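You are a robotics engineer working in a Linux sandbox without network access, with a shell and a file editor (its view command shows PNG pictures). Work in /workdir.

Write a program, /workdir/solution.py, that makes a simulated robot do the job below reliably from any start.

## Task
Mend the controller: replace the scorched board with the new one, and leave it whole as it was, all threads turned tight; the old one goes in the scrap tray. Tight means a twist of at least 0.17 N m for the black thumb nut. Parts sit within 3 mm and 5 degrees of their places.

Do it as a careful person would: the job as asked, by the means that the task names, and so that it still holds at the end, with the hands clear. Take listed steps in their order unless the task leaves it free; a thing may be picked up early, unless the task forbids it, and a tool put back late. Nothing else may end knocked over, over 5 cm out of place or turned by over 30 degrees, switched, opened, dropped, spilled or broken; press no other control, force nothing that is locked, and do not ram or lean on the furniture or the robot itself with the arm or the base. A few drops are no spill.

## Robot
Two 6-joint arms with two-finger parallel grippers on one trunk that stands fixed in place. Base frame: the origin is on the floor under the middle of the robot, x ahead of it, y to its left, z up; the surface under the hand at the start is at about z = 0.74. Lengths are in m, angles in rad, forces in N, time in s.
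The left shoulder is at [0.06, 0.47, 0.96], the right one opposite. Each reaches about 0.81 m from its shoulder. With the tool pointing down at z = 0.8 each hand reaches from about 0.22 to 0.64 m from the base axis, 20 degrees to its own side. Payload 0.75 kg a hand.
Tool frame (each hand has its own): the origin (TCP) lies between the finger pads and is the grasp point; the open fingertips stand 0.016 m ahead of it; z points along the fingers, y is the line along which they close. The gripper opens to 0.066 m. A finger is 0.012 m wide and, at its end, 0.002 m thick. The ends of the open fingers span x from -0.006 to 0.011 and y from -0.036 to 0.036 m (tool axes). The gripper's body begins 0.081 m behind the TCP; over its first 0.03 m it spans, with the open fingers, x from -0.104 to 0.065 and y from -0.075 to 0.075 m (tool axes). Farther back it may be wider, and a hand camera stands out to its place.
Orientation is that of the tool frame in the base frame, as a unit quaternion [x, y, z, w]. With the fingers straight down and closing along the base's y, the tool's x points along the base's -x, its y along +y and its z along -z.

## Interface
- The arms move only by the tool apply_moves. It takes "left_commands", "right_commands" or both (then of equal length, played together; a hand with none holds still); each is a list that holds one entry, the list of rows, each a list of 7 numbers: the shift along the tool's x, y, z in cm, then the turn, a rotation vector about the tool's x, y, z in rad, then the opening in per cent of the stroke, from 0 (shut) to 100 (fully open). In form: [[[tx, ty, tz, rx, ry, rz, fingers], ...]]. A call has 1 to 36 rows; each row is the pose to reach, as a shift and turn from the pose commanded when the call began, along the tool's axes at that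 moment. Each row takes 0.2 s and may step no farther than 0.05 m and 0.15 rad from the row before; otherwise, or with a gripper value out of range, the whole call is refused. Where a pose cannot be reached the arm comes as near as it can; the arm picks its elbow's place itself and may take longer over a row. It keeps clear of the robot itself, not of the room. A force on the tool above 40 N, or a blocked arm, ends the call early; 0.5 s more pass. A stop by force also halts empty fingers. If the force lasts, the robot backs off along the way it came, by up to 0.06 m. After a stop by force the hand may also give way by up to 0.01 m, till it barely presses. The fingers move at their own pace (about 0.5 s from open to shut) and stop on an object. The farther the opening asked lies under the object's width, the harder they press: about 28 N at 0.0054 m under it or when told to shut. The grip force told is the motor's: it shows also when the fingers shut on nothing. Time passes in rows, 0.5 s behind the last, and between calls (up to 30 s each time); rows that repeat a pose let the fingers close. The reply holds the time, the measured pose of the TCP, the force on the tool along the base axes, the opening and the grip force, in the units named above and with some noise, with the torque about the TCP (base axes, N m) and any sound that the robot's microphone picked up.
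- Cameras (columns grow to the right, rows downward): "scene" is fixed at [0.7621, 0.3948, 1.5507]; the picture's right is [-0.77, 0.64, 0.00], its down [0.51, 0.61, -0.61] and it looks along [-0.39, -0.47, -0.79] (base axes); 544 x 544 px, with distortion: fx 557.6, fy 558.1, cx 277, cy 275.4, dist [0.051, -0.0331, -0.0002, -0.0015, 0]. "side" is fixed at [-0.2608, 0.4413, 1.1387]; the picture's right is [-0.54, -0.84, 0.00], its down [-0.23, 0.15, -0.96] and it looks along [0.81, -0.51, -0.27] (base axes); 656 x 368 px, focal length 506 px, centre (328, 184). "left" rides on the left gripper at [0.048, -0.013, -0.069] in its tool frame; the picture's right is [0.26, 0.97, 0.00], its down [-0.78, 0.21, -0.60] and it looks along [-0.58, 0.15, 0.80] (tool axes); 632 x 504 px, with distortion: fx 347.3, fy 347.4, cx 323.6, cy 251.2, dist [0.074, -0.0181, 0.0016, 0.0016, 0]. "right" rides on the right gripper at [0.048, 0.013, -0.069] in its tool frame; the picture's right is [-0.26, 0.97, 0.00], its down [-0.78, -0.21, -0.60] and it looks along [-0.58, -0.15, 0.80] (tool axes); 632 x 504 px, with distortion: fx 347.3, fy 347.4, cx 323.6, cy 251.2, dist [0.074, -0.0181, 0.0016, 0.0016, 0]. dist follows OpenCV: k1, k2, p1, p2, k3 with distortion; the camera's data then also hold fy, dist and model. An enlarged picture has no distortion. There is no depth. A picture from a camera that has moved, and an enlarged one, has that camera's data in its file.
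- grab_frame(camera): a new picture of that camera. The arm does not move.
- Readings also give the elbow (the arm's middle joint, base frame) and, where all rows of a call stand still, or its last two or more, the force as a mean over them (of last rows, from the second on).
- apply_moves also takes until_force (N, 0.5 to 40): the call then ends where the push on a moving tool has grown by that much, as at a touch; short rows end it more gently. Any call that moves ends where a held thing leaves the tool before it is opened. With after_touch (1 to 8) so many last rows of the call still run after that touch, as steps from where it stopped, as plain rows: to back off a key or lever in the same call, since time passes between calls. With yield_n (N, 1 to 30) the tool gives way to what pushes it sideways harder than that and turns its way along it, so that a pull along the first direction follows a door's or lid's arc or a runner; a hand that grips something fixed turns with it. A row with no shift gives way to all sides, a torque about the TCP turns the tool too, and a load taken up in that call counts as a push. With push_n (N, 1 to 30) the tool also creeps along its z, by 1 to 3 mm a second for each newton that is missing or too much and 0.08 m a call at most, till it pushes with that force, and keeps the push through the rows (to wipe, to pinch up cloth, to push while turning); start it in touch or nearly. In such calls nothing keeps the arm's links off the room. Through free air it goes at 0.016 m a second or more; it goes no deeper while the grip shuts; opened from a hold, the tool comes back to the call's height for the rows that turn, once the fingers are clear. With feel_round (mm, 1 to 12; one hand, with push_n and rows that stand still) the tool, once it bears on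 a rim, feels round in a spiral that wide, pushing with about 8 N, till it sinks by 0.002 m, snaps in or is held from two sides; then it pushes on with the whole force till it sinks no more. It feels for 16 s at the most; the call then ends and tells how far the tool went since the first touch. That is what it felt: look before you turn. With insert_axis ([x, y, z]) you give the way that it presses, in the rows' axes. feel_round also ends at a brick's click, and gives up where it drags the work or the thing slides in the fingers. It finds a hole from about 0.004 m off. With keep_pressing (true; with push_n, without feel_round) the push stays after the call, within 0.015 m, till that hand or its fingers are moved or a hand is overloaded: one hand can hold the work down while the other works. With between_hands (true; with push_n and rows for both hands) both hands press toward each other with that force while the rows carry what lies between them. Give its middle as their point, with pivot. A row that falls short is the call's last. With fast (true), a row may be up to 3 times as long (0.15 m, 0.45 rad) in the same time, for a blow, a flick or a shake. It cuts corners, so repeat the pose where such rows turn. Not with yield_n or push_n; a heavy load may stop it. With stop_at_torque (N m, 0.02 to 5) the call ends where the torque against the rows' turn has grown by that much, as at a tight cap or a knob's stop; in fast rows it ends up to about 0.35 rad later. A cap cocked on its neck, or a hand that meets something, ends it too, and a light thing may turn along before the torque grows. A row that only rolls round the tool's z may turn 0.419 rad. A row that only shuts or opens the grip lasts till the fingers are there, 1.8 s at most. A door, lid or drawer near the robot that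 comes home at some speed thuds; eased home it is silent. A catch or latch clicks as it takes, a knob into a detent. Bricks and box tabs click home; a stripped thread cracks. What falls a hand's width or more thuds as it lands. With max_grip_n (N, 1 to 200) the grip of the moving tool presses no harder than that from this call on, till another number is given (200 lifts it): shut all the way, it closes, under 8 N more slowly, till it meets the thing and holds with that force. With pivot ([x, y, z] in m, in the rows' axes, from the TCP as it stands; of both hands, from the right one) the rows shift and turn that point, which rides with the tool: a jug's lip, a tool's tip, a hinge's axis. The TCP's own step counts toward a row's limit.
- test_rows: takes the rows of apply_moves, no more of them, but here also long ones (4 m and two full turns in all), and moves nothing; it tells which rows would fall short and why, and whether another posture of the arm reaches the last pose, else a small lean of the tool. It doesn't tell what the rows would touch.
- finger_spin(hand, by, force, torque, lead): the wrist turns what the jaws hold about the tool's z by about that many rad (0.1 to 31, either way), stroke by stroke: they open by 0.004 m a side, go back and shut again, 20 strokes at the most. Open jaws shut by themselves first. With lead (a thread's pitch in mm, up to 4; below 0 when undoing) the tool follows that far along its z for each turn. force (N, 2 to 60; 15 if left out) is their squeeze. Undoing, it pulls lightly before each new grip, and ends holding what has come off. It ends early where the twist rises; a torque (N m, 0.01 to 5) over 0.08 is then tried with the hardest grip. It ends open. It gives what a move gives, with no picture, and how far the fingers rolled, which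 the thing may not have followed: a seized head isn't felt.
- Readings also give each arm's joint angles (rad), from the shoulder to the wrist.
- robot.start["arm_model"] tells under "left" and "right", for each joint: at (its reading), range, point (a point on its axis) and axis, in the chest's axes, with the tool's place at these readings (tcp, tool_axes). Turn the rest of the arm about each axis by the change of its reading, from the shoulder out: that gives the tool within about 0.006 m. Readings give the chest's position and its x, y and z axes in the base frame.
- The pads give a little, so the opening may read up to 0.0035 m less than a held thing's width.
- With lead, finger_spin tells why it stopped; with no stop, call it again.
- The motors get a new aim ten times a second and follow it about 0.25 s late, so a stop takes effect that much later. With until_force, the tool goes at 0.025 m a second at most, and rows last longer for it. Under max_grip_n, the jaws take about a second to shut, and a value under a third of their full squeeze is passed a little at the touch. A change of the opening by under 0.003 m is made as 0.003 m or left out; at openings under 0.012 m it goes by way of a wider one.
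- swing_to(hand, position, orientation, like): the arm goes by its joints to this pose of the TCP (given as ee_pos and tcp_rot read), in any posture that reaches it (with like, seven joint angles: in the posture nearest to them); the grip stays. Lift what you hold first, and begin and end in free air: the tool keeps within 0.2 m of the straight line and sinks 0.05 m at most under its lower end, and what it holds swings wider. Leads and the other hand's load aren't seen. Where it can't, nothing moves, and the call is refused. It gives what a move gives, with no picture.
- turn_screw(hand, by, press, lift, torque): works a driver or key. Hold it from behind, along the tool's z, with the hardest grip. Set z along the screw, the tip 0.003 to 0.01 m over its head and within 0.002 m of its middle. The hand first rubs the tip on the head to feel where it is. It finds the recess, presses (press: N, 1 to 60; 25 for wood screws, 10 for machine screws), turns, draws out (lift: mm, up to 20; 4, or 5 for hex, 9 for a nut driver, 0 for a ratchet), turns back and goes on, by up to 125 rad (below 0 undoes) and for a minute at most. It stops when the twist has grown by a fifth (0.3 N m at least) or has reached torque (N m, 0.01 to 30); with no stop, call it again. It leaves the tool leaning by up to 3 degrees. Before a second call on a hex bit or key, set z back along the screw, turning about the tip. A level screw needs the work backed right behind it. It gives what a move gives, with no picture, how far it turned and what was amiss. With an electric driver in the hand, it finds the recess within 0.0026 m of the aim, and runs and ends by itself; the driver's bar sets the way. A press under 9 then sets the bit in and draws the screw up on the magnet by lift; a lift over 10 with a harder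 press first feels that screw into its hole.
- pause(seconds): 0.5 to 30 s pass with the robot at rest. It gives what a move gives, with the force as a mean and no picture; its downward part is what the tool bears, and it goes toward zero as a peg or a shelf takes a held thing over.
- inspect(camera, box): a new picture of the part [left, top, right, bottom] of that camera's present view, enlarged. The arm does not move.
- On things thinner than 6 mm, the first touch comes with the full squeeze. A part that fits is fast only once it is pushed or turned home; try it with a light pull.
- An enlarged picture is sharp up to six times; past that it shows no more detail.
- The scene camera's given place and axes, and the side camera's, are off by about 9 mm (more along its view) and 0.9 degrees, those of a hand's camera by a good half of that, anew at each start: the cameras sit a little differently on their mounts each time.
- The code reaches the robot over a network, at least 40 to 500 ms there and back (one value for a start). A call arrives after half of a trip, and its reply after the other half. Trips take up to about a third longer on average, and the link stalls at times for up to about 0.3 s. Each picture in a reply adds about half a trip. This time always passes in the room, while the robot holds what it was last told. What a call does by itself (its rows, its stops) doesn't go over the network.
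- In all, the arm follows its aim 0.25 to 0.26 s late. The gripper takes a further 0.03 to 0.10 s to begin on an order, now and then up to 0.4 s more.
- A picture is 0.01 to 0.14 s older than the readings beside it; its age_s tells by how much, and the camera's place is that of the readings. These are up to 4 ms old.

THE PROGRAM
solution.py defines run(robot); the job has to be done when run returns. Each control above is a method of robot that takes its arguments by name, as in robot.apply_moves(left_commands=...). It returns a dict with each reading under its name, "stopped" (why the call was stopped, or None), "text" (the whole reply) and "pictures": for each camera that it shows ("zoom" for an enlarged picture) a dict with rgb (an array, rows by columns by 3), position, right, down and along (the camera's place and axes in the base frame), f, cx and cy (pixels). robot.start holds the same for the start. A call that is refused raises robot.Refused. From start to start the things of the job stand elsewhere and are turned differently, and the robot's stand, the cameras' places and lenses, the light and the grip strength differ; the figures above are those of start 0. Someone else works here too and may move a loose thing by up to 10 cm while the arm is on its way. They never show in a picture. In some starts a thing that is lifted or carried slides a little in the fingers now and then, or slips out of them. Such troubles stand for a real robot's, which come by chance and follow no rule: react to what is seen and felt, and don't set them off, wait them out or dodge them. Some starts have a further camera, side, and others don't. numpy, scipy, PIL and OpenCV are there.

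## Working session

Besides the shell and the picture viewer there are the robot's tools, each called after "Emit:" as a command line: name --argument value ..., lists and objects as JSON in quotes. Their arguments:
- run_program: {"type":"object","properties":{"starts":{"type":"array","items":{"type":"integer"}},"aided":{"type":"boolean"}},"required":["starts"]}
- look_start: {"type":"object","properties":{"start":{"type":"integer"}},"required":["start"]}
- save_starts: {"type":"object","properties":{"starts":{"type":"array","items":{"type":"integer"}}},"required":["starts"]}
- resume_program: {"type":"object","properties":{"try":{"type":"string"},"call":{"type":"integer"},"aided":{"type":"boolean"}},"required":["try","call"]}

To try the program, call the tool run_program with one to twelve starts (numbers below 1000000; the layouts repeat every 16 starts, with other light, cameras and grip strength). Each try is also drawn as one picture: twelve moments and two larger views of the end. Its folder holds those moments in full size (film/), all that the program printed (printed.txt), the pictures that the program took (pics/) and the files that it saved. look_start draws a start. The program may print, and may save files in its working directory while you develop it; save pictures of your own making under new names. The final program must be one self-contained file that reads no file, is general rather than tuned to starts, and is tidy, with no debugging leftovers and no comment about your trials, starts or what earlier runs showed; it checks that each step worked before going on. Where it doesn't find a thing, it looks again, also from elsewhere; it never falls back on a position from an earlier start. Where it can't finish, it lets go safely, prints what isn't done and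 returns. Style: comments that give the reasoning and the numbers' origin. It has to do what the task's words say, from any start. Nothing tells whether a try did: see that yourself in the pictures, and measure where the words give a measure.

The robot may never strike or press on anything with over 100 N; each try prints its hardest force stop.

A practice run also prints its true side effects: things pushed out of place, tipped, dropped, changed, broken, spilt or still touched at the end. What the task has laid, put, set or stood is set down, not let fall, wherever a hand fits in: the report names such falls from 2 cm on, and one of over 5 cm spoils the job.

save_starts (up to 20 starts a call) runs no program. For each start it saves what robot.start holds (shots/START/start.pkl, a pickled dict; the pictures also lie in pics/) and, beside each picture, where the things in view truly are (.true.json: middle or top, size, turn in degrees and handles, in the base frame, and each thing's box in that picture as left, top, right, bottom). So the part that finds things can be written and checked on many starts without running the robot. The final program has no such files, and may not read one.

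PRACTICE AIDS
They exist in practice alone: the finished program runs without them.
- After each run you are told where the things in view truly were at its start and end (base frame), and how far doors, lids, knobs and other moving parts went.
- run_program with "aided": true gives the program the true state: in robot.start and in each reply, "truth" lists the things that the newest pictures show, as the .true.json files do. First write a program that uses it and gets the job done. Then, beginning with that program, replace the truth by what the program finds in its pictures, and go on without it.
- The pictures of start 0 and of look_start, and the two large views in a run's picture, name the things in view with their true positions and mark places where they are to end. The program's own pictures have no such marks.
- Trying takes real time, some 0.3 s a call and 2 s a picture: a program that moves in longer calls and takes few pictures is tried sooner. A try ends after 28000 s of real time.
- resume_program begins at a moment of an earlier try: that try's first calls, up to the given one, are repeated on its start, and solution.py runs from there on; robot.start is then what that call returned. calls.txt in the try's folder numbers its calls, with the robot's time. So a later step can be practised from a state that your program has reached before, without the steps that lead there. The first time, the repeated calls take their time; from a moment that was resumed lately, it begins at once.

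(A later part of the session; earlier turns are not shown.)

```bash
cd /workdir && cat src/f_cell.py src/e_world.py src/c_models.py
```

```text
def on_bench(place):
    x, y, yaw = place
    return flat(x, y, BENCH, yaw)


class Thing:
    """A loose thing: its model, the colours to find it by, and its place on the bench."""

    def __init__(self, name, estimate, shape, marks, size, least, roughness=1.0):
        self.name, self.estimate = name, estimate
        self.shape, self.marks = shape, marks
        self.size = np.array(size) * MM     # half length, half width, height
        self.least = least                  # edge points that a search has to confirm
        self.roughness = roughness          # how much worse than usual its model is
        self.weight = 0.0                   # N; left out where the arm doesn't notice it
        self.tilt, self.lies = 0, [0]       # degrees that it is tipped by, and may rest at
        self.stands = False
        self.lost = False                   # it fell, or wasn't seen where it should be

    @property
    def pose(self):
        return on_bench(self.estimate[self.name])

    @property
    def middle(self):
        return self.pose[:3, 3] + EZ * self.size[2] / 2

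    def put(self, at, doubt):
        self.estimate.set(self.name, [at[0, 3], at[1, 3], yaw_of(at)], [doubt, doubt, 8 * doubt])
        self.stands = True

    def stirred(self, by):
        self.estimate.loosen(self.name, [by, by, 10 * by])

    def block(self, margin=0.0):
        x, y, top = self.size + margin
        return np.array([(-x, -y, 0), (x, y, top)])

    def covers(self, points, margin, at):
        (low, high), inside = self.block(margin), carry(inv(at), points)
        return np.all((inside > low) & (inside < high), axis=1).any()


class Part(Thing):
    """A thing that is carried about. If it falls, it may come to lie tipped about its x axis,
    toward +y. Its lies are those tilts, each with the colours to find it by."""

    def __init__(self, name, estimate, model, lies, least, roughness=1.0):
        super().__init__(name, estimate, model, lies[0], np.zeros(3), least, roughness)
        self.model, self.lies = model, lies
        self.lay(0)

    @property
    def lie(self):
        """The lie that it settles into from its present tilt."""
        return min(self.lies, key=lambda lie: abs(lie - self.tilt))

    def lay(self, tilt):
        """Tips the model. `frame` is then the part's own frame, seen from its place on the bench."""
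        turn = rot(-EX * tilt * DEG)
        points = self.model.rows[:, :3] @ turn.T
        low, high = points.min(0), points.max(0)
        self.tilt, self.marks = tilt, self.lies.get(tilt, self.marks)
        self.frame = pose((0, -(low[1] + high[1]) / 2, -low[2]), turn)
        self.shape, self.size = Shape().join(self.model, self.frame), (high - low) * (0.5, 0.5, 1)


def block_points(low, high, step=0.02):
    """Points on the faces of a block."""
    axes = [np.linspace(a, b, int((b - a) / step) + 2) for a, b in zip(low, high)]
    grid = np.stack(np.meshgrid(*axes), -1).reshape(-1, 3)
    return grid[np.any((grid == low) | (grid == high), axis=1)]


class Hand(Arm):
    """An arm with its camera, and what it holds."""

    def __init__(self, robot, name, estimate):
        super().__init__(robot, name, estimate)
        # The joints are degrees off, but so that the fingertips are only "some millimetres" off.
        estimate.set(name, np.zeros(9), np.r_[np.array([1.6, 1.6, 1.6, 2.8, 2.8, 2.2]) * DEG, [3 * MM] * 3])
        usual = hand_down((0.38, 0.1 * self.side, BENCH + 0.12))
        angles = self.angles_for(usual)
        estimate.update([name], lambda error: self.pose_at(angles, error), usual, spread((0.006, 0.006, 0.004), 1))
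        self.casts = []
        self.mount = inv(self.read) @ Picture(robot.start["pictures"][name], self.casts).told
        self.eye = inv(self.mount)          # the tool's pose in the camera
        self.last_look, self.knows_fingers = self.angles, False
        self.hold(None, None)
        # Rail, small camera, large camera, motor and wrist, in mm and the tool's axes.
        camera = -13 * self.side
        self.body = np.vstack([block_points(*block) for block in MM * np.array([
            [(-34, -75, -110), (34, 75, -81)], [(34, camera - 14, -92), (68, camera + 14, -60)],
            [(-116, -33, -160), (-45, 33, -92)], [(-45, -28, -150), (28, 28, -110)],
            [(-28, -28, -215), (28, 28, -150)]])])

    def hold(self, thing, grasp):
        """Notes what the fingers have taken, and its pose in the tool."""
        self.held, self.grasp, self.first_grasp = thing, grasp, grasp
        self.load = thing.weight if thing else 0.0
        if thing:
            thing.stands = False

    def finger_points(self, opening):
        half = opening / 2 / MM
        return np.vstack([block_points(*block) for block in MM * np.array([
            [(-8, -half - 9, -4), (13, half + 9, 16)], [(-17, -half - 21, -29), (18, half + 21, -4)],
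            [(-24, -half - 27, -81), (24, half + 27, -29)]])])

    def photo(self):
        """A picture, with the readings it was taken at and the solids that block its view."""
        picture = Picture(self.robot.grab_frame(camera=self.name)["pictures"][self.name], self.casts)
        for _ in range(2):
            self.angles = self.refined(self.angles, picture.told @ inv(self.mount))
        picture.hand, picture.angles = self, self.angles
        picture.fingers = Shape().join(finger_shape(self.width), self.eye).solids
        # The arm's errors change with its posture, so what is known of them fades as it moves.
        way = min(np.abs(self.angles - self.last_look).max(), 1.5)
        self.estimate.loosen(self.name, np.r_[[(0.02 + 0.1 * way) * DEG] * 6, [(0.2 + 0.5 * way) * MM] * 3])
        self.last_look = self.angles
        return picture

    def find_fingers(self):
        """The camera sits some millimetres off its told place; the fingers' outline shows where."""
        picture = self.photo()
        shape, told, fits = finger_shape(self.width), inv(self.mount), []
        shape.solids = []
        for nearer in np.arange(-18, 19, 3) * MM:
            guess = pose(EZ * nearer) @ told
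            shift = Trace(picture, shape, guess).slide(60, 3)[1] / picture.f * 0.085
            fits.append(Fit(picture, shape, told, spread(0.01, 0.005), begin=pose((*shift, 0)) @ guess,
                            reach=10))
        best = max(fits, key=lambda fit: fit.merit)
        if best.share > 0.8:
            self.eye = best.seen
        return best.share > 0.8

    def camera(self, angles, error=None):
        return self.pose_at(angles, error) @ inv(self.eye)

    def check_grasp(self, picture=None):
        """Measures how the held thing lies in the fingers, where it may have slid."""
        picture = picture or self.photo()
        # Flat jaws fix a thing across them; along them it may shift and swivel.
        to_thing = inv(self.first_grasp)
        turn = np.kron(np.eye(2), to_thing[:3, :3])
        turn[:3, 3:] = np.cross(to_thing[:3, 3], to_thing[:3, :3].T).T
        doubt = turn @ spread(np.array([2.5, 0.7, 2.5]) * MM, np.array([0.015, 0.06, 0.015])) @ turn.T
        shape = self.held.shape
        fit = Fit(picture, shape, self.eye @ self.first_grasp, doubt, picture.fingers, begin=self.eye @ self.grasp)
        if fit.share < 0.7:
            guesses = [self.eye @ pose((0, 0, 0.01 + slid), rot(EY * swivel)) @ pose((0, 0, -0.01)) @ self.grasp
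                       for slid in (-0.003, 0, 0.003, 0.006) for swivel in np.arange(-20, 21, 5) * DEG]
            other = seek(picture, shape, guesses, 0.006, doubt, picture.fingers)
            fit = other if other and other.merit > fit.merit else fit
        print('  grasp', self.held.name, '%.2f/%d' % (fit.share, fit.count), tw(inv(self.eye) @ fit.seen @ inv(self.first_grasp)), 'w', self.width); shot(picture, fit, 'grasp')  #dbg
        if fit.share < 0.45:
            raise Upset(f"the {self.held.name} isn't seen in the fingers")
        self.grasp = inv(self.eye) @ fit.seen


STAND_FRONT = 0.185     # the robot's own stand overhangs the bench up to here


class Chart:
    """Which part of the bench is bare, and how high things stand on the rest."""

    CELL = 0.004
    X, Y = np.arange(0.0, 0.9, CELL), np.arange(-0.7, 0.7, CELL)

    def __init__(self):
        x, y = np.meshgrid(self.X, self.Y, indexing="ij")
        self.places = np.dstack([x, y, np.full(x.shape, BENCH)])
        self.plain, self.rough = np.zeros(x.shape, bool), np.zeros(x.shape, bool)
        self.bare, self.unknown = np.zeros(x.shape, bool), np.full(x.shape, 0.28, np.float32)

    def cells(self, points):
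        index = np.round((points[:, :2] - (self.X[0], self.Y[0])) / self.CELL).astype(int)
        return tuple(np.clip(index, 0, np.array(self.bare.shape) - 1).T)

    def footprint(self, thing, margin, at=None):
        (x0, y0, _), (x1, y1, _) = thing.block(margin)
        corners = carry(thing.pose if at is None else at, [(x0, y0, 0), (x1, y0, 0), (x1, y1, 0), (x0, y1, 0)])
        outline = np.array(self.cells(corners)[::-1], np.int32).T
        return cv2.fillConvexPoly(np.zeros(self.bare.shape, np.uint8), outline, 1) > 0

    def depth_in(self, area):
        return cv2.distanceTransform(area.astype(np.uint8), cv2.DIST_L2, 5) * self.CELL

    def add(self, picture, things):
        """Notes where a picture shows smooth grey, and where it shows anything else."""
        view = inv(picture.hand.camera(picture.angles))
        known = Shape()
        for thing in things:
            known.solids.append(half_spaces(carry(view @ thing.pose, block_points(*thing.block(0.008), 1))))
        # The fingers are bulkier near the camera than their model, so follow their dark.
        fingers = blind_spots(picture, picture.fingers) > 0.5
        _, blobs = cv2.connectedComponents((fingers | (picture.colours["dark"] > 0.5)).astype(np.uint8))
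        blind = cv2.dilate(np.isin(blobs, np.unique(blobs[fingers])).astype(np.uint8), np.ones((13, 13)))
        blind = (blind > 0) | (blind_spots(picture, known.solids) > 0)
        # Lines, such as the bench's edge, stand out against the grain; soft shadows don't.
        level = np.log(picture.tones[..., 0] + 10)
        lines = np.abs(cv2.GaussianBlur(level, (0, 0), 1.2) - cv2.GaussianBlur(level, (0, 0), 2.5))
        grey = picture.colours["grey"] > 0.5
        odd = ~grey | (lines > max(0.008, 7 * np.median(lines[grey & ~blind])))
        points = carry(view, self.places)
        pixels = picture.project(points)
        shown = picture.holds(pixels, 6) & (points[..., 2] > 0.05) & (np.linalg.norm(points, axis=2) < 0.6)
        shown &= picture.sample(pixels, blind.astype(np.float32)) == 0
        odd = picture.sample(pixels, cv2.dilate(odd.astype(np.float32), np.ones((3, 3)))) > 0.5
        self.plain |= shown & ~odd
        self.rough |= shown & odd
        # The floor and the leaflet are grey too. Bench is only what joins the things' places
        # by a way 3 cm wide, with no line across it.
        feet = np.any([self.footprint(thing, 0.012) for thing in things], axis=0)
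        near = np.any([self.footprint(thing, 0.025) for thing in things], axis=0)
        self.plain |= near
        self.rough &= ~feet
        ground = self.plain & ~self.rough
        _, parts = cv2.connectedComponents((self.depth_in(ground) > 0.015).astype(np.uint8))
        core = np.isin(parts, np.unique(parts[feet])) & (parts > 0)
        # Widening it and narrowing it again fills specks of grain and slivers not seen.
        self.bare = self.depth_in(self.depth_in(~core) < 0.045) > 0.03
        self.bare &= (self.depth_in(~(self.bare & ground)) < 0.009) & (self.places[..., 0] > STAND_FRONT)
        # Whatever else stands there is taken to rise as steeply as the leaflet, and as high.
        self.unknown = np.minimum(2 * self.depth_in(~self.bare), 0.28)

    def bench(self):
        """Where a thing may lie: next to what is known to be bare or, until that is known, anywhere."""
        return ~self.rough & (self.unknown < (0.05 if self.bare.any() else 1))

    def heights(self, things, slack=0.0):
        """With a margin of 8 mm round the things, less the slack."""
        result = np.maximum(self.unknown - 2 * slack, 0)
        for thing in things:
            area = self.footprint(thing, 0.008 - slack)
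            result[area] = np.maximum(result[area], thing.size[2])
        return result

    def room(self, heights, points, may_touch=False):
        """How far the lowest of the points is above what lies beneath it."""
        under = heights[self.cells(points)]
        room = points[:, 2] - BENCH - under
        return np.min(room[under > 0] if may_touch else room, initial=1.0)

# ---------------------------------------------------------------------------
# Knowing: one Kalman filter for the arms' errors and the places of the things.
# ---------------------------------------------------------------------------

class Estimate:
    """Named blocks of unknowns with a joint covariance.

    A thing that stands on the bench has x, y and yaw. Seeing it gives six numbers, so the
    other three, and every further look, go to correct the arm that carries the camera.
    """

    def __init__(self):
        self.value, self.doubt, self.slots = np.zeros(0), np.zeros((0, 0)), {}

    def set(self, name, value, spread):
        if name not in self.slots:
            self.slots[name] = np.arange(len(value)) + len(self.value)
            self.value = np.r_[self.value, value]
            self.doubt = np.pad(self.doubt, (0, len(value)))
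        slots = self.slots[name]
        self.value[slots] = value
        self.doubt[slots], self.doubt[:, slots] = 0, 0
        self.loosen(name, spread)

    def loosen(self, name, spread):
        self.doubt[self.slots[name], self.slots[name]] += np.square(spread)

    def __getitem__(self, name):
        return self.value[self.slots[name]]

    def __contains__(self, name):
        return name in self.slots

    def linearise(self, names, model):
        """A modelled pose, and its rates (in its own axes) over all unknowns."""
        expected = model(*(self[name] for name in names))
        rates = np.zeros((6, len(self.value)))
        for slot in np.concatenate([self.slots[name] for name in names]):
            nudged = self.value.copy()
            nudged[slot] += 1e-5
            rates[:, slot] = to_twist(inv(expected) @ model(*(nudged[self.slots[n]] for n in names))) / 1e-5
        return expected, rates

    def expect(self, names, model):
        expected, rates = self.linearise(names, model)
        return expected, rates @ self.doubt @ rates.T

    def update(self, names, model, seen, noise):
        """Takes in a measured pose; repeated, since the first guess may be degrees off."""
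        before = self.value.copy()
        for _ in range(3):
            expected, rates = self.linearise(names, model)
            gain = self.doubt @ rates.T @ np.linalg.inv(rates @ self.doubt @ rates.T + noise)
            self.value = before + gain @ (to_twist(inv(expected) @ seen) + rates @ (self.value - before))
        self.doubt = self.doubt - gain @ rates @ self.doubt
        self.doubt = (self.doubt + self.doubt.T) / 2



# ---------------------------------------------------------------------------
# The parts, in mm, as measured in enlarged pictures. Each stands on z = 0.
# The controller's x runs along it, and the boards' heat sinks face that way.
# ---------------------------------------------------------------------------

BENCH = 0.74
STUD_X, STUD_TOP = 63.0, 80.5
PLINTH, HOOD_HEIGHT, FAN_HEIGHT = 14.0, 60.0, 14.3
NUT_RADIUS, NUT_HEIGHT = 11.0, 14.0
SLOTS, SLOT_FLOOR, GUIDE_TOP = (-34.0, -2.0, 30.0), 15.6, 41.6
BOARD_HEIGHT, BOARD_FRONT, BOARD_BACK = 50.0, 9.0, -3.1


def at_mm(x, y, z):
    return pose(np.array([x, y, z]) * MM)


HOOD_SEAT = at_mm(0, 0, PLINTH)
NUT_SEATS = [at_mm(side * STUD_X, 0, PLINTH + HOOD_HEIGHT) for side in (-1, 1)]
BOARD_SEATS = [at_mm(x, 0, SLOT_FLOOR) for x in SLOTS]
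REST_SEAT = at_mm(0.4, 0, 7.8) @ pose(turn=rot(EY * 1.5 * DEG))


def finger_shape(width):
    """Both fingers in the tool's axes: wedges whose inner faces spread by 5.5 degrees."""
    shape = Shape()
    for side in (-1, 1):
        def section(back):
            inner = side * (width / MM / 2 + 0.0967 * back)
            outer = inner + side * (2.45 + 0.324 * back)
            far, near, z = -1.35 - 0.35 * back, 8.45 + 0.208 * back, 16 - back
            return [(far, inner, z), (near + 0.6, inner, z), (near, outer, z), (far, outer, z)]
        tip = section(0)
        shape.line(tip[0], tip[1], -side * EY, EZ, -1, step=1)
        shape.line(tip[0], section(62)[0], -side * EY, -EX, -1, step=2)
        shape.line(tip[2], section(36)[2], EX, side * EY, -1, step=1.5)
        shape.hull(tip + section(70))
    return shape


def nut_shape():
    """A knurled head on a narrower neck; the bore shows black at both ends."""
    shape = Shape()
    shape.post(0, 0, NUT_RADIUS, 5.65, NUT_HEIGHT - 0.4, -1, rims=(1, 0))
    shape.post(0, 0, 6.4, 0, 5.65, -1, 0.4, rims=(1, 0))
    shape.ring((0, 0, NUT_HEIGHT), NUT_RADIUS - 0.5, tone=-1, count=32)
    shape.ring((0, 0, NUT_HEIGHT), 3.15, EZ, -1, count=12, mark=True)
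    shape.ring((0, 0, 0), 3.4, -EZ, -1, count=12, mark=True)
    return shape


def stud_shape():
    """What stands out of the hood: the hole, the thread and its tapered tip."""
    shape = Shape()
    shape.ring((0, 0, 0), 3.0, tone=-1, count=16, mark=True)
    shape.post(0, 0, 2.5, 0, 4, rims=(0, 0), step=1)
    shape.ring((0, 0, STUD_TOP - PLINTH - HOOD_HEIGHT), 1.65, count=12, mark=True)
    return shape


def hood_shape():
    shape = Shape()
    shape.box((-76, -33, 0), (76, 33, HOOD_HEIGHT), trim=3, upright=0)
    shape.box((-20, -20, HOOD_HEIGHT), (20, 20, HOOD_HEIGHT + FAN_HEIGHT), -1, step=2, trim=3,
              upright=0)
    for side in (-1, 1):
        for slit in range(-6, 7):
            for way in (-1, 1):
                x = 8.1 * slit + 1.2 * way
                shape.line((x, 33 * side, 13), (x, 33 * side, 44.5), side * EY, way * EX, -1, 0.5,
                           step=8, mark=True)
    return shape


def loose_hood_shape():
    """With the holes for the studs, and the shade inside its 2 mm walls."""
    shape = hood_shape()
    for side in (-1, 1):
        shape.ring((side * STUD_X, 0, HOOD_HEIGHT), 3.0, tone=-1, count=16, mark=True)
        shape.line((-74, 31 * side, 0), (74, 31 * side, 0), -EZ, side * EY, -1, mark=True)
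        shape.line((74 * side, -31, 0), (74 * side, 31, 0), -EZ, side * EX, -1, mark=True)
    return shape


def shut_shape(nuts):
    """The controller under its hood; nuts gives the height (m) of the nut on each stud that has one."""
    shape = Shape().join(hood_shape(), HOOD_SEAT)
    shape.box((-76, -33, 0), (76, 33, PLINTH), trim=3, weight=0.3, skip=("+z",), upright=0)
    for stud, seat in enumerate(NUT_SEATS):
        shape.join(*((nut_shape(), raised(seat, nuts[stud])) if stud in nuts else (stud_shape(), seat)))
    return shape


def board_shape(sink=1):
    """A board on its edge, with the heat sink toward +x; sink is that one's tone."""
    shape = Shape()
    shape.box((-0.8, -23, 0), (0.8, 23, BOARD_HEIGHT), step=2)
    shape.box((0.8, -15.1, 29.5), (2.8, 15.1, BOARD_HEIGHT), sink, step=2, skip=("-x", "+x"))
    for y in 4.78 * np.arange(-3, 4):
        shape.box((2.8, y - 0.76, 29.5), (BOARD_FRONT, y + 0.76, BOARD_HEIGHT), sink, 0.5,
                  skip=("-x", "-z"), trim=0.5)
    for y in (-10, 10):
        shape.box((BOARD_BACK, y - 4.9, 34.2), (-0.8, y + 4.9, 47.9), -1, 0.5, skip=("+x",))
    return shape


def open_shape(boards):
    """The open controller; boards gives the tone of the heat sink in each slot that is filled."""
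    shape = Shape()
    shape.box((-75.7, -32.8, 0), (75.7, 32.8, 13.4), weight=0.3, trim=3, upright=0)
    shape.box((-55, -28.5, PLINTH), (55, 28.5, SLOT_FLOOR), -1, skip=("-z",), upright=0)
    for side in (-1, 1):
        shape.post(STUD_X * side, 0, 4.35, PLINTH, 71, rims=(1, 0))
        shape.post(STUD_X * side, 0, 2.5, 73, STUD_TOP, weight=0.5, rims=(0, 0))
    for slot, x in enumerate(SLOTS):
        shape.box((x - 4.4, -27.4, SLOT_FLOOR), (x + 4.4, 27.4, 24.6), -1, 0.5)
        for y in (-24.05, 24.05):
            shape.box((x - 3.5, y - 3.5, 24.6), (x + 3.5, y + 3.5, GUIDE_TOP), 1, step=1.5, trim=0.7)
        if slot in boards:
            shape.join(board_shape(boards[slot]), BOARD_SEATS[slot])
    return shape


def rest_shape():
    shape = Shape()
    shape.box((-29.8, -34.85, 0), (29.8, 34.85, 7.2), -1, trim=2, upright=0.3)
    shape.box((-9.8, -29, 7.2), (9.8, 29, 21.4), -1, 0.5, skip=("-z",))
    return shape


def tray_shape():
    shape = Shape()
    shape.box((-75, -55, 1), (75, 55, 27), step=4, trim=12, upright=0)
    return shape


def mirrored(*points):
    return [(i * x, j * y, z) for x, y, z in points for i in (-1, 1) for j in (-1, 1)]


def hood_marks(foot):
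    top = foot + HOOD_HEIGHT
    return {"dark": mirrored((17, 17, top + FAN_HEIGHT), (14, 5, top + FAN_HEIGHT), (5, 14, top + FAN_HEIGHT)),
            "sage": mirrored((38, 26, top), (70, 27, top), (42, 8, top))}


SHUT_MARKS = hood_marks(PLINTH)
OPEN_MARKS = {"green": mirrored((50, 24, 16), (50, 10, 16), (18, 8, 16)), "grey": mirrored((68, 25, 14)),
              "yellow": mirrored((STUD_X - 1, 2, 40), (STUD_X + 1, 2, 60))}
REST_MARKS = {"dark": mirrored((25, 30, 7), (25, 10, 7), (8, 31, 7)),
              "grey": mirrored((45, 20, 0), (20, 50, 0))}
TRAY_MARKS = {"yellow": mirrored((68, 48, 26), (68, 15, 26), (25, 48, 26), (25, 15, 4)),
              "grey": mirrored((95, 30, 14), (45, 75, 14))}
TIPPED_HOOD_MARKS = {"olive": mirrored((68, 20, 66), (60, 8, 66), (35, 24, 66)),
                     "grey": mirrored((115, 15, 30), (50, 70, 30))}
NUT_MARKS = {"dark": mirrored((5, 5, 12)), "grey": mirrored((23, 10, 7), (10, 23, 7))}
# At 132 degrees the hood rests on the edges of its top and its fan; at 52 the nut on head and neck.
HOOD_LIES = {0: hood_marks(0), **dict.fromkeys((90, 132, 180), TIPPED_HOOD_MARKS)}
NUT_LIES = dict.fromkeys((0, 52, 90, 180), NUT_MARKS)
```

```bash
cd /workdir && cat src/a_geo.py src/b_vis.py
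```

```text
from contextlib import suppress
from functools import cached_property
from itertools import product

import cv2
import numpy as np
from scipy.spatial import ConvexHull
from scipy.spatial.transform import Rotation

MM = 1e-3
DEG = np.pi / 180
EX, EY, EZ = np.eye(3)


# ---------------------------------------------------------------------------
# Poses: 4 x 4 matrices; a twist is a shift (m) and a rotation vector (rad).
# ---------------------------------------------------------------------------

def rot(vector):
    return cv2.Rodrigues(np.asarray(vector, float))[0]


def rotvec(matrix):
    return Rotation.from_matrix(matrix[:3, :3]).as_rotvec()


def pose(place=(0, 0, 0), turn=np.eye(3)):
    result = np.eye(4)
    result[:3, :3], result[:3, 3] = turn, place
    return result


def flat(x, y, z, yaw=0.0):
    return pose((x, y, z), rot(EZ * yaw))


def raised(p, height):
    return pose(EZ * height) @ p


def inv(p):
    return pose(-p[:3, :3].T @ p[:3, 3], p[:3, :3].T)


def carry(p, points):
    return np.asarray(points, float) @ p[:3, :3].T + p[:3, 3]


def from_twist(twist):
    return pose(twist[:3], rot(twist[3:]))


def to_twist(p):
    return np.r_[p[:3, 3], rotvec(p)]


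def yaw_of(p):
    return np.arctan2(p[1, 0], p[0, 0])


def wrap(angle):
    return (angle + np.pi) % (2 * np.pi) - np.pi


def norm(vector):
    return float(np.linalg.norm(vector))


def unit(vectors):
    vectors = np.asarray(vectors, float)
    return vectors / np.maximum(np.linalg.norm(vectors, axis=-1, keepdims=True), 1e-12)


# ---------------------------------------------------------------------------
# Seeing: the edges of a part's model are laid onto the edges in a picture.
# ---------------------------------------------------------------------------

class Picture:
    """A picture freed of distortion, with the camera's pose as the robot tells it."""

    def __init__(self, data, casts):
        self.f = np.array([data["f"], data.get("fy", data["f"])], float)
        self.c = np.array([data["cx"], data["cy"]], float)
        rgb = np.ascontiguousarray(data["rgb"], np.uint8)
        if np.any(data.get("dist", 0)):
            lens = np.array([[self.f[0], 0, self.c[0]], [0, self.f[1], self.c[1]], [0, 0, 1]])
            u, v = cv2.initUndistortRectifyMap(lens, np.array(data["dist"], float), None, lens,
                                               rgb.shape[1::-1], cv2.CV_32FC1)
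            rows = np.flatnonzero(((v >= 0) & (v <= rgb.shape[0] - 1)).all(1))
            columns = np.flatnonzero(((u >= 0) & (u <= rgb.shape[1] - 1)).all(0))
            filled = np.ix_(rows, columns)
            rgb = cv2.remap(rgb, u[filled], v[filled], cv2.INTER_CUBIC,
                            borderMode=cv2.BORDER_REPLICATE)
            self.c -= columns[0], rows[0]
        self.rgb = rgb
        self.size = np.array(rgb.shape[1::-1])
        u, _, v = np.linalg.svd(np.array([data["right"], data["down"], data["along"]], float).T)
        self.told = pose(data["position"], u @ v)
        # Brightness and two colour differences. The colours count double, since the pale
        # green hood differs from the grey bench in little else.
        r, g, b = np.moveaxis(rgb.astype(np.float32), 2, 0)
        level = 180 / max(np.percentile(g, 75), 60)
        grey = cv2.GaussianBlur((r + 2 * g + b) / 4, (0, 0), 0.7)
        tints = [cv2.GaussianBlur(t, (0, 0), 1.2) for t in (2 * g - r - b, r - b)]
        self.tones = (np.dstack([grey, *tints]) * level).astype(np.float32)
        self.answers = {}
        # Most of the lighter half of a picture is the grey bench, so that serves as white.
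        some = rgb[::4, ::4] + 1.0
        self.white = np.median(some[some[..., 1] >= 0.6 * np.percentile(some[..., 1], 90)], axis=0)
        self.casts = casts      # the tint of that white in all pictures of this camera
        casts.append(self.white / self.white[1])

    def project(self, points):
        """Pixels of points given in the camera's axes."""
        return points[..., :2] / np.maximum(points[..., 2:], 1e-3) * self.f + self.c

    def rays(self, pixels):
        pixels = np.asarray(pixels, float)
        return np.concatenate([(pixels - self.c) / self.f, np.ones(pixels.shape[:-1] + (1,))], -1)

    def holds(self, pixels, margin=3):
        return np.all((pixels >= margin) & (pixels <= self.size - 1 - margin), axis=-1)

    def sample(self, pixels, image=None):
        image = self.tones if image is None else image
        where = np.ascontiguousarray(pixels, np.float32).reshape(len(pixels), -1, 2)
        values = cv2.remap(image, where, None, cv2.INTER_LINEAR, borderMode=cv2.BORDER_REPLICATE)
        return values.reshape(pixels.shape[:-1] + image.shape[2:])

    def edge_maps(self, cell):
        """Coarse maps, one for each of 16 directions, of how well a step runs that way.

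        Maps 0 to 15 want it lighter ahead, 16 to 23 take either sign. The mean over the
        directions is taken off, so that clutter such as print earns nothing.
        """
        if cell not in self.answers:
            smooth = cv2.GaussianBlur(self.tones, (0, 0), 0.3 * cell)
            dx, dy = (cv2.Sobel(smooth, cv2.CV_32F, *way) / 8 for way in ((1, 0), (0, 1)))
            whole = np.sum(dx ** 2 + dy ** 2, 2) + 1e-6
            block = np.ones((cell + 1, cell + 1), np.uint8)
            signed, plain = [None] * 16, []
            for k in range(8):
                change = dx * np.float32(np.cos(k * np.pi / 8)) + dy * np.float32(np.sin(k * np.pi / 8))
                power = np.sum(change ** 2, 2)
                worth = (power / whole) ** 4 * power / (power + 2.5 ** 2)
                for slot, side in ((k, change[..., 0] > 0), (k + 8, change[..., 0] <= 0)):
                    signed[slot] = cv2.dilate(worth * side, block)[::cell, ::cell]
                plain.append(np.maximum(signed[k], signed[k + 8]))
            signed, plain = np.array(signed), np.array(plain)
            self.answers[cell] = np.concatenate([signed - signed.mean(0), plain - plain.mean(0)])
        return self.answers[cell]

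    @cached_property
    def colours(self):
        """Maps from 0 to 1 of a few colours. The light varies the white by a per cent or two;
        where it is off by more, something other than the bench fills the picture."""
        usual = np.median(self.casts, axis=0)
        rgb = cv2.GaussianBlur(self.rgb.astype(np.float32), (0, 0), 1.5) + 1
        rgb /= np.clip(self.white, *np.outer((0.98, 1.02), usual * self.white[1]))
        r, g, b = np.moveaxis(rgb, 2, 0)
        light = rgb.mean(2)
        green, yellow = (g - (r + b) / 2) / light, ((r + g) / 2 - b) / light
        tint = np.hypot(green, 0.5 * yellow)
        return {"dark": ramp(light, 0.7, 0.5) * ramp(tint, 0.25, 0.15),
                "sage": ramp(green, 0.02, 0.045) * ramp(tint, 0.22, 0.14) * ramp(light, 0.35, 0.5),
                "olive": ramp(green, 0.02, 0.045) * ramp(tint, 0.4, 0.3) * ramp(light, 0.1, 0.18),
                "green": ramp((g - r) / light, 0.12, 0.25) * ramp(green, 0.1, 0.18),
                "yellow": ramp(yellow, 0.08, 0.2) * ramp((r - g) / light, -0.02, 0.02),
                "grey": ramp(tint, 0.055, 0.035) * ramp(light, 0.5, 0.65)}


def ramp(values, nothing, full):
    return np.clip((values - nothing) / (full - nothing), 0, 1)


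def half_spaces(corners):
    return np.unique(ConvexHull(corners).equations.round(7), axis=0)


def hidden(solids, eye, points, slack=0.4 * MM):
    """Which points lie behind any of the convex solids, seen from the eye."""
    result = np.zeros(len(points), bool)
    way = points - eye
    for planes in solids:
        room = -(planes[:, :3] @ eye + planes[:, 3] + slack)
        rate = way @ planes[:, :3].T
        cross = room / np.where(np.abs(rate) < 1e-12, 1e-12, rate)
        enter = np.where(rate < 0, cross, 0).max(1)
        leave = np.where(rate >= 0, cross, 1).min(1)
        result |= np.maximum(enter, 0) < np.minimum(leave, 1)
    return result


class Shape:
    """Points on the edges of a rigid part, and the solids that may hide them. Given in mm.

    A tone says whether a piece is darker (-1) or lighter (+1) than what lies behind it.
    """

    def __init__(self):
        self.rows, self.posts, self.solids = np.zeros((0, 15)), [], []

    def add(self, points, tangent, face, other_face, tone, weight, mark=False):
        """An edge between two faces, or (mark) the border of a patch on the first of them."""
        rows = np.empty((len(points), 15))
        rows[:, :3], rows[:, 3:6] = np.asarray(points) * MM, unit(tangent)
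        rows[:, 6:9], rows[:, 9:12], rows[:, 12:] = face, other_face, (tone, weight, mark)
        self.rows = np.vstack([self.rows, rows])

    def line(self, a, b, face, other_face, tone=0, weight=1.0, step=3.0, mark=False, trim=1.0):
        a, b = np.array(a, float), np.array(b, float)
        length = norm(b - a)
        trim = min(trim / length, 0.3)
        count = max(2, int(length / step + 0.37))
        share = trim + (1 - 2 * trim) * (np.arange(count)[:, None] + 0.5) / count
        self.add(a + share * (b - a), b - a, face, other_face, tone, weight, mark)

    def box(self, low, high, tone=0, weight=1.0, step=3.0, trim=1.0, skip=(), upright=1.0):
        """A block, without the edges of the faces in skip; upright weighs its upright edges."""
        ends = np.array([low, high], float)
        self.hull([(x, y, z) for x in ends[:, 0] for y in ends[:, 1] for z in ends[:, 2]])
        for k in np.flatnonzero(weight * np.array([1, 1, upright])):
            i, j = (k + 1) % 3, (k + 2) % 3
            for m in (0, 1):
                for n in (0, 1):
                    if "-+"[m] + "xyz"[i] not in skip and "-+"[n] + "xyz"[j] not in skip:
                        span = ends.copy()
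                        span[:, i], span[:, j] = ends[m, i], ends[n, j]
                        self.line(*span, np.eye(3)[i] * (2 * m - 1), np.eye(3)[j] * (2 * n - 1),
                                  tone, weight * (upright if k == 2 else 1), step, trim=trim)

    def hull(self, corners):
        self.solids.append(half_spaces(np.array(corners, float) * MM))

    def ring(self, centre, radius, face=EZ, tone=0, weight=1.0, count=24, mark=False):
        """The rim of a round face, or (mark) a round patch."""
        first = unit(np.cross(face, EX if abs(face[0]) < 0.9 else EY))
        angle = np.arange(count)[:, None] * 2 * np.pi / count
        out = np.cos(angle) * first + np.sin(angle) * np.cross(face, first)
        points = np.array(centre) + radius * out
        if weight:
            self.add(points, np.cross(face, out), face, out, tone, weight, mark)
        return points

    def post(self, x, y, radius, bottom, top, tone=0, weight=1.0, rims=(1, 1), step=2.0):
        """An upright cylinder; its outline depends on where it is seen from."""
        self.hull(np.vstack([self.ring((x, y, bottom), radius, -EZ, tone, weight * rims[0]),
                             self.ring((x, y, top), radius, EZ, tone, weight * rims[1])])[::2])
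        count = max(2, int((top - bottom) / step + 0.37))
        heights = bottom + (top - bottom) * (np.arange(count) + 1) / (count + 1)
        if weight:
            self.posts += [(x * MM, y * MM, z * MM, *EZ, radius * MM, tone, weight) for z in heights]

    def join(self, other, at=np.eye(4), edges=True):
        if edges:
            rows = other.rows.copy()
            rows[:, :3] = carry(at, rows[:, :3])
            for k in (3, 6, 9):
                rows[:, k:k + 3] = rows[:, k:k + 3] @ at[:3, :3].T
            self.rows = np.vstack([self.rows, rows])
            self.posts += [(*carry(at, p[:3]), *(at[:3, :3] @ p[3:6]), *p[6:]) for p in other.posts]
        self.solids += [planes @ inv(at) for planes in other.solids]
        return self

    def edges(self, eye):
        """Per point: place, tangent, the way out of the piece, tone, weight, facing the eye."""
        place, tangent, face, other = (self.rows[:, k:k + 3] for k in (0, 3, 6, 9))
        tone, weight, mark = self.rows[:, 12], self.rows[:, 13], self.rows[:, 14] > 0
        sight = unit(eye - place)
        first, second = np.sum(sight * face, 1), np.sum(sight * other, 1)
        facing = np.where(mark, first > 0.2, np.maximum(first, second) > 0.03)
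        outline = mark | (np.minimum(first, second) < 0)
        # A crease beside a face seen edge-on would be mixed up with the outline next to it.
        facing &= outline | (np.minimum(first, second) > 0.1)
        out = np.where(mark[:, None], other, face + other)
        parts = [place, tangent, out, tone * outline, weight * np.where(outline, 1, 0.5), facing]
        if self.posts:
            posts = np.array(self.posts)
            centre, axis, radius = posts[:, :3], posts[:, 3:6], posts[:, 6:7]
            way = np.cross(np.cross(axis, eye - centre), axis)
            cos = np.minimum(radius / np.linalg.norm(way, axis=1, keepdims=True), 1)
            aslant = np.abs(np.sum(unit(eye - centre) * axis, 1)) < 0.97
            for side in (-1, 1):
                out = cos * unit(way) + side * np.sqrt(1 - cos ** 2) * np.cross(axis, unit(way))
                more = [centre + radius * out, axis, out, posts[:, 7], posts[:, 8], aslant]
                parts = [np.concatenate(pair) for pair in zip(parts, more)]
        return parts


class Trace:
    """The edge points of a shape that show in a picture, given the shape's pose in the camera."""

    def __init__(self, picture, shape, seen, screens=()):
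        self.picture = picture
        eye = inv(seen)[:3, 3]
        place, tangent, out, tone, weight, keep = shape.edges(eye)
        points = carry(seen, place)
        keep = keep & (points[:, 2] > 0.02) & picture.holds(picture.project(points))
        keep[keep] = ~hidden(shape.solids, eye, place[keep])
        keep[keep] = ~hidden(screens, np.zeros(3), points[keep], -0.7 * MM)
        self.index = np.flatnonzero(keep)
        self.place, self.tone, self.weight = place[keep], tone[keep], weight[keep]
        self.pixels = picture.project(points[keep])
        self.along = unit(picture.project(carry(seen, self.place + tangent[keep] * 1e-4)) - self.pixels)
        normal = self.along[:, ::-1] * (1, -1)
        outward = picture.project(carry(seen, self.place + out[keep] * 1e-4)) - self.pixels
        self.normal = normal * np.where(np.sum(normal * outward, 1) < 0, -1, 1)[:, None]

    def steps(self, reach):
        """The strength of the picture's step at each pixel across each edge point."""
        across = np.arange(-reach - 1.5, reach + 2)
        grid = (self.pixels[:, None, None] + across[:, None, None] * self.normal[:, None, None]
                + np.array([-2, 0, 2])[:, None] * self.along[:, None, None])
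        change = np.diff(self.picture.sample(grid).mean(2), axis=1)
        size = np.linalg.norm(change, axis=2)
        return np.where(change[:, :, 0] * self.tone[:, None] > 0, 0, size)

    def match(self, reach):
        """How far across each point the likeliest edge lies (px), and how clear it is (0 to 1)."""
        size = self.steps(reach)
        middle = size[:, 1:-1]
        offset = np.arange(-reach, reach + 1)
        peak = (middle >= size[:, :-2]) & (middle > size[:, 2:])
        merit = peak * middle / (middle + 8) * np.exp(-(offset / reach) ** 2)
        best, row = merit.argmax(1), np.arange(len(size))
        a, b, c = size[row, best], size[row, best + 1], size[row, best + 2]
        shift = offset[best] + np.clip(0.5 * (a - c) / np.minimum(a - 2 * b + c, -1e-6), -0.5, 0.5)
        return shift, (merit[row, best] > 0) * b ** 2 / (b ** 2 + 3.0 ** 2)

    def slide(self, reach, cell):
        """The shift in the picture, within reach pixels, that lays most points on edges."""
        maps = self.picture.edge_maps(cell)
        span = int(np.ceil(reach / cell))
        total = np.zeros((2 * span + 1, 2 * span + 1), np.float32)
        way = np.round(np.arctan2(self.normal[:, 1], self.normal[:, 0]) * 8 / np.pi).astype(int)
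        slot = np.where(self.tone == 0, 16 + way % 8, (way + 8 * (self.tone > 0)) % 16)
        spots = np.round(self.pixels / cell).astype(int) - span
        for k, (u, v), weight in zip(slot, spots, self.weight):
            part = maps[k, max(v, 0):v + 2 * span + 1, max(u, 0):u + 2 * span + 1]
            total[max(-v, 0):, max(-u, 0):][:part.shape[0], :part.shape[1]] += weight * part
        v, u = np.unravel_index(total.argmax(), total.shape)
        return total[v, u], (np.array([u, v]) - span) * cell


def spread(shift, turn):
    """A pose's covariance from its spreads along and about the axes (one number, or three)."""
    return np.diag(np.r_[np.ones(3) * shift, np.ones(3) * turn] ** 2)


class Fit:
    """A shape's pose in a picture's camera, refined on the edges.

    The guess counts as a measurement too, with the given covariance in the shape's own axes:
    that settles whatever the visible edges leave open.
    """

    def __init__(self, picture, shape, guess, doubt, screens=(), begin=None, reach=6):
        self.picture = picture
        self.seen = guess if begin is None else begin
        firmness = np.linalg.inv(doubt)
        self.count, self.share, self.doubt = 0, 0.0, doubt
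        for width in [reach, reach, (reach + 3) // 2, 3, 3, 2, 2]:
            self.trace = trace = Trace(picture, shape, self.seen, screens)
            if len(trace.place) < 12:
                self.count, self.share = 0, 0.0
                break
            shift, clear = trace.match(width)
            rates = self.rates(trace)
            back = to_twist(inv(self.seen) @ guess)
            step = np.zeros(6)
            for scale in (0.6, 0.35, 0.25):
                # Neighbouring points share their errors, so each counts as good to 1 px only.
                weight = clear * trace.weight / (1 + ((shift - rates @ step) / (scale * width)) ** 2) ** 2
                self.doubt = np.linalg.inv(rates.T @ (rates * weight[:, None]) + firmness)
                step = self.doubt @ (rates.T @ (weight * shift) + firmness @ back)
            self.seen = self.seen @ from_twist(step)
            # From very near, the models' own errors count for more than a pixel.
            near = 0.35 * MM * picture.f[0] / carry(self.seen, trace.place)[:, 2]
            self.hits = (np.abs(shift - rates @ step) < np.maximum(near, 0.9)) & (clear > 0.3)
            self.count = int(self.hits.sum())
            self.share = float(np.average(self.hits, weights=trace.weight))

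    def rates(self, trace):
        """Pixels across each edge point for each part of a twist of the shape."""
        points = carry(self.seen, trace.place)
        push = trace.normal * self.picture.f / points[:, 2:]
        push = np.c_[push, -np.sum(push * points[:, :2], 1) / points[:, 2]] @ self.seen[:3, :3]
        return np.c_[push, np.cross(trace.place, push)]

    @property
    def merit(self):
        return self.count * self.share

    def share_of(self, colour, points):
        """How much of a colour the picture shows at points (mm) in the shape's axes."""
        pixels = self.picture.project(carry(self.seen, np.array(points) * MM))
        return float(self.picture.sample(pixels, self.picture.colours[colour].astype(np.float32)).mean())


def ladder(reach, step):
    """Up to seven values, a step apart, that cover a reach either side of zero."""
    count = min(round(reach / step), 3)
    return np.arange(-count, count + 1) * step


def slid(picture, shape, guess, slack, doubt, screens):
    """A guess slid across the view, by slack (m) at most, to where its edges fit best, and a score."""
    trace = Trace(picture, shape, guess, screens)
    if len(trace.place) < 12:
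        return -np.inf, guess
    middle = trace.place.mean(0)
    reach = slack * picture.f[0] / carry(guess, middle)[2]
    score, shift = trace.slide(reach, 2 if reach < 40 else 3)
    # The covariance tells whether the part has more likely shifted or the camera swung.
    goal, twist = picture.project(carry(guess, middle)) + shift, np.zeros(6)
    for _ in range(2):
        spots = np.array([picture.project(carry(guess @ from_twist(twist + nudge), middle))
                          for nudge in np.vstack([np.zeros(6), 1e-5 * np.eye(6)])])
        rates = (spots[1:] - spots[0]).T / 1e-5
        twist = twist + doubt @ rates.T @ np.linalg.solve(rates @ doubt @ rates.T, goal - spots[0])
    return score / np.sqrt(trace.weight.sum()), guess @ from_twist(twist)


def seek(picture, shape, guesses, slack, doubt, screens=(), keep=3):
    """The best fit near any of the guesses, which may be off across the view by slack (m)."""
    found = [slid(picture, shape, guess, slack, doubt, screens) for guess in guesses]
    if slack > 0.01:
        # A part that has slid that far shows other faces, so the best few slide again.
        found.sort(key=lambda item: -item[0])
        found = [slid(picture, shape, guess, slack / 3, doubt, screens) for _, guess in found[:3 * keep]]
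    found.sort(key=lambda item: -item[0])
    return max((Fit(picture, shape, guess, doubt, screens) for _, guess in found[:keep]), key=lambda fit: fit.merit)


def blind_spots(picture, screens):
    """The pixels that the screens cover."""
    grid = np.stack(np.meshgrid(*(np.arange(2, size, 4) for size in picture.size)), -1)
    covered = hidden(screens, np.zeros(3), picture.rays(grid.reshape(-1, 2)), -1.5 * MM)
    return cv2.resize(covered.reshape(grid.shape[:2]).astype(np.float32), tuple(picture.size))


def scan(picture, camera, marks, places, yaws, screens=()):
    """The likeliest few of the given places and yaws for a thing that stands on the bench.

    Its marks are points (mm), listed under the colour that they should show. Each colour has
    to be there; a mark out of sight counts as half met.
    """
    blind, view = blind_spots(picture, screens), inv(camera)
    feet = carry(view, places).astype(np.float32)
    scores = np.ones((len(yaws), len(places)))
    for colour, points in marks.items():
        image = (picture.colours[colour] * (1 - blind) + 0.5 * blind).astype(np.float32)
        for row, yaw in enumerate(yaws):
            offsets = np.array(points) * MM @ (view[:3, :3] @ rot(EZ * yaw)).T
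            pixels = picture.project(feet[:, None] + offsets.astype(np.float32))
            scores[row] *= np.where(picture.holds(pixels), picture.sample(pixels, image), 0.5).mean(1)
    scores **= 1 / len(marks)
    found = []
    while len(found) < 4 and scores.max() > 0.6:
        row, column = np.unravel_index(scores.argmax(), scores.shape)
        found.append(flat(*places[column], yaws[row]))
        scores[np.ix_(np.abs(np.sin(yaws - yaws[row])) < 0.3,
                      np.linalg.norm(places - places[column], axis=1) < 0.025)] = 0
    return found
```

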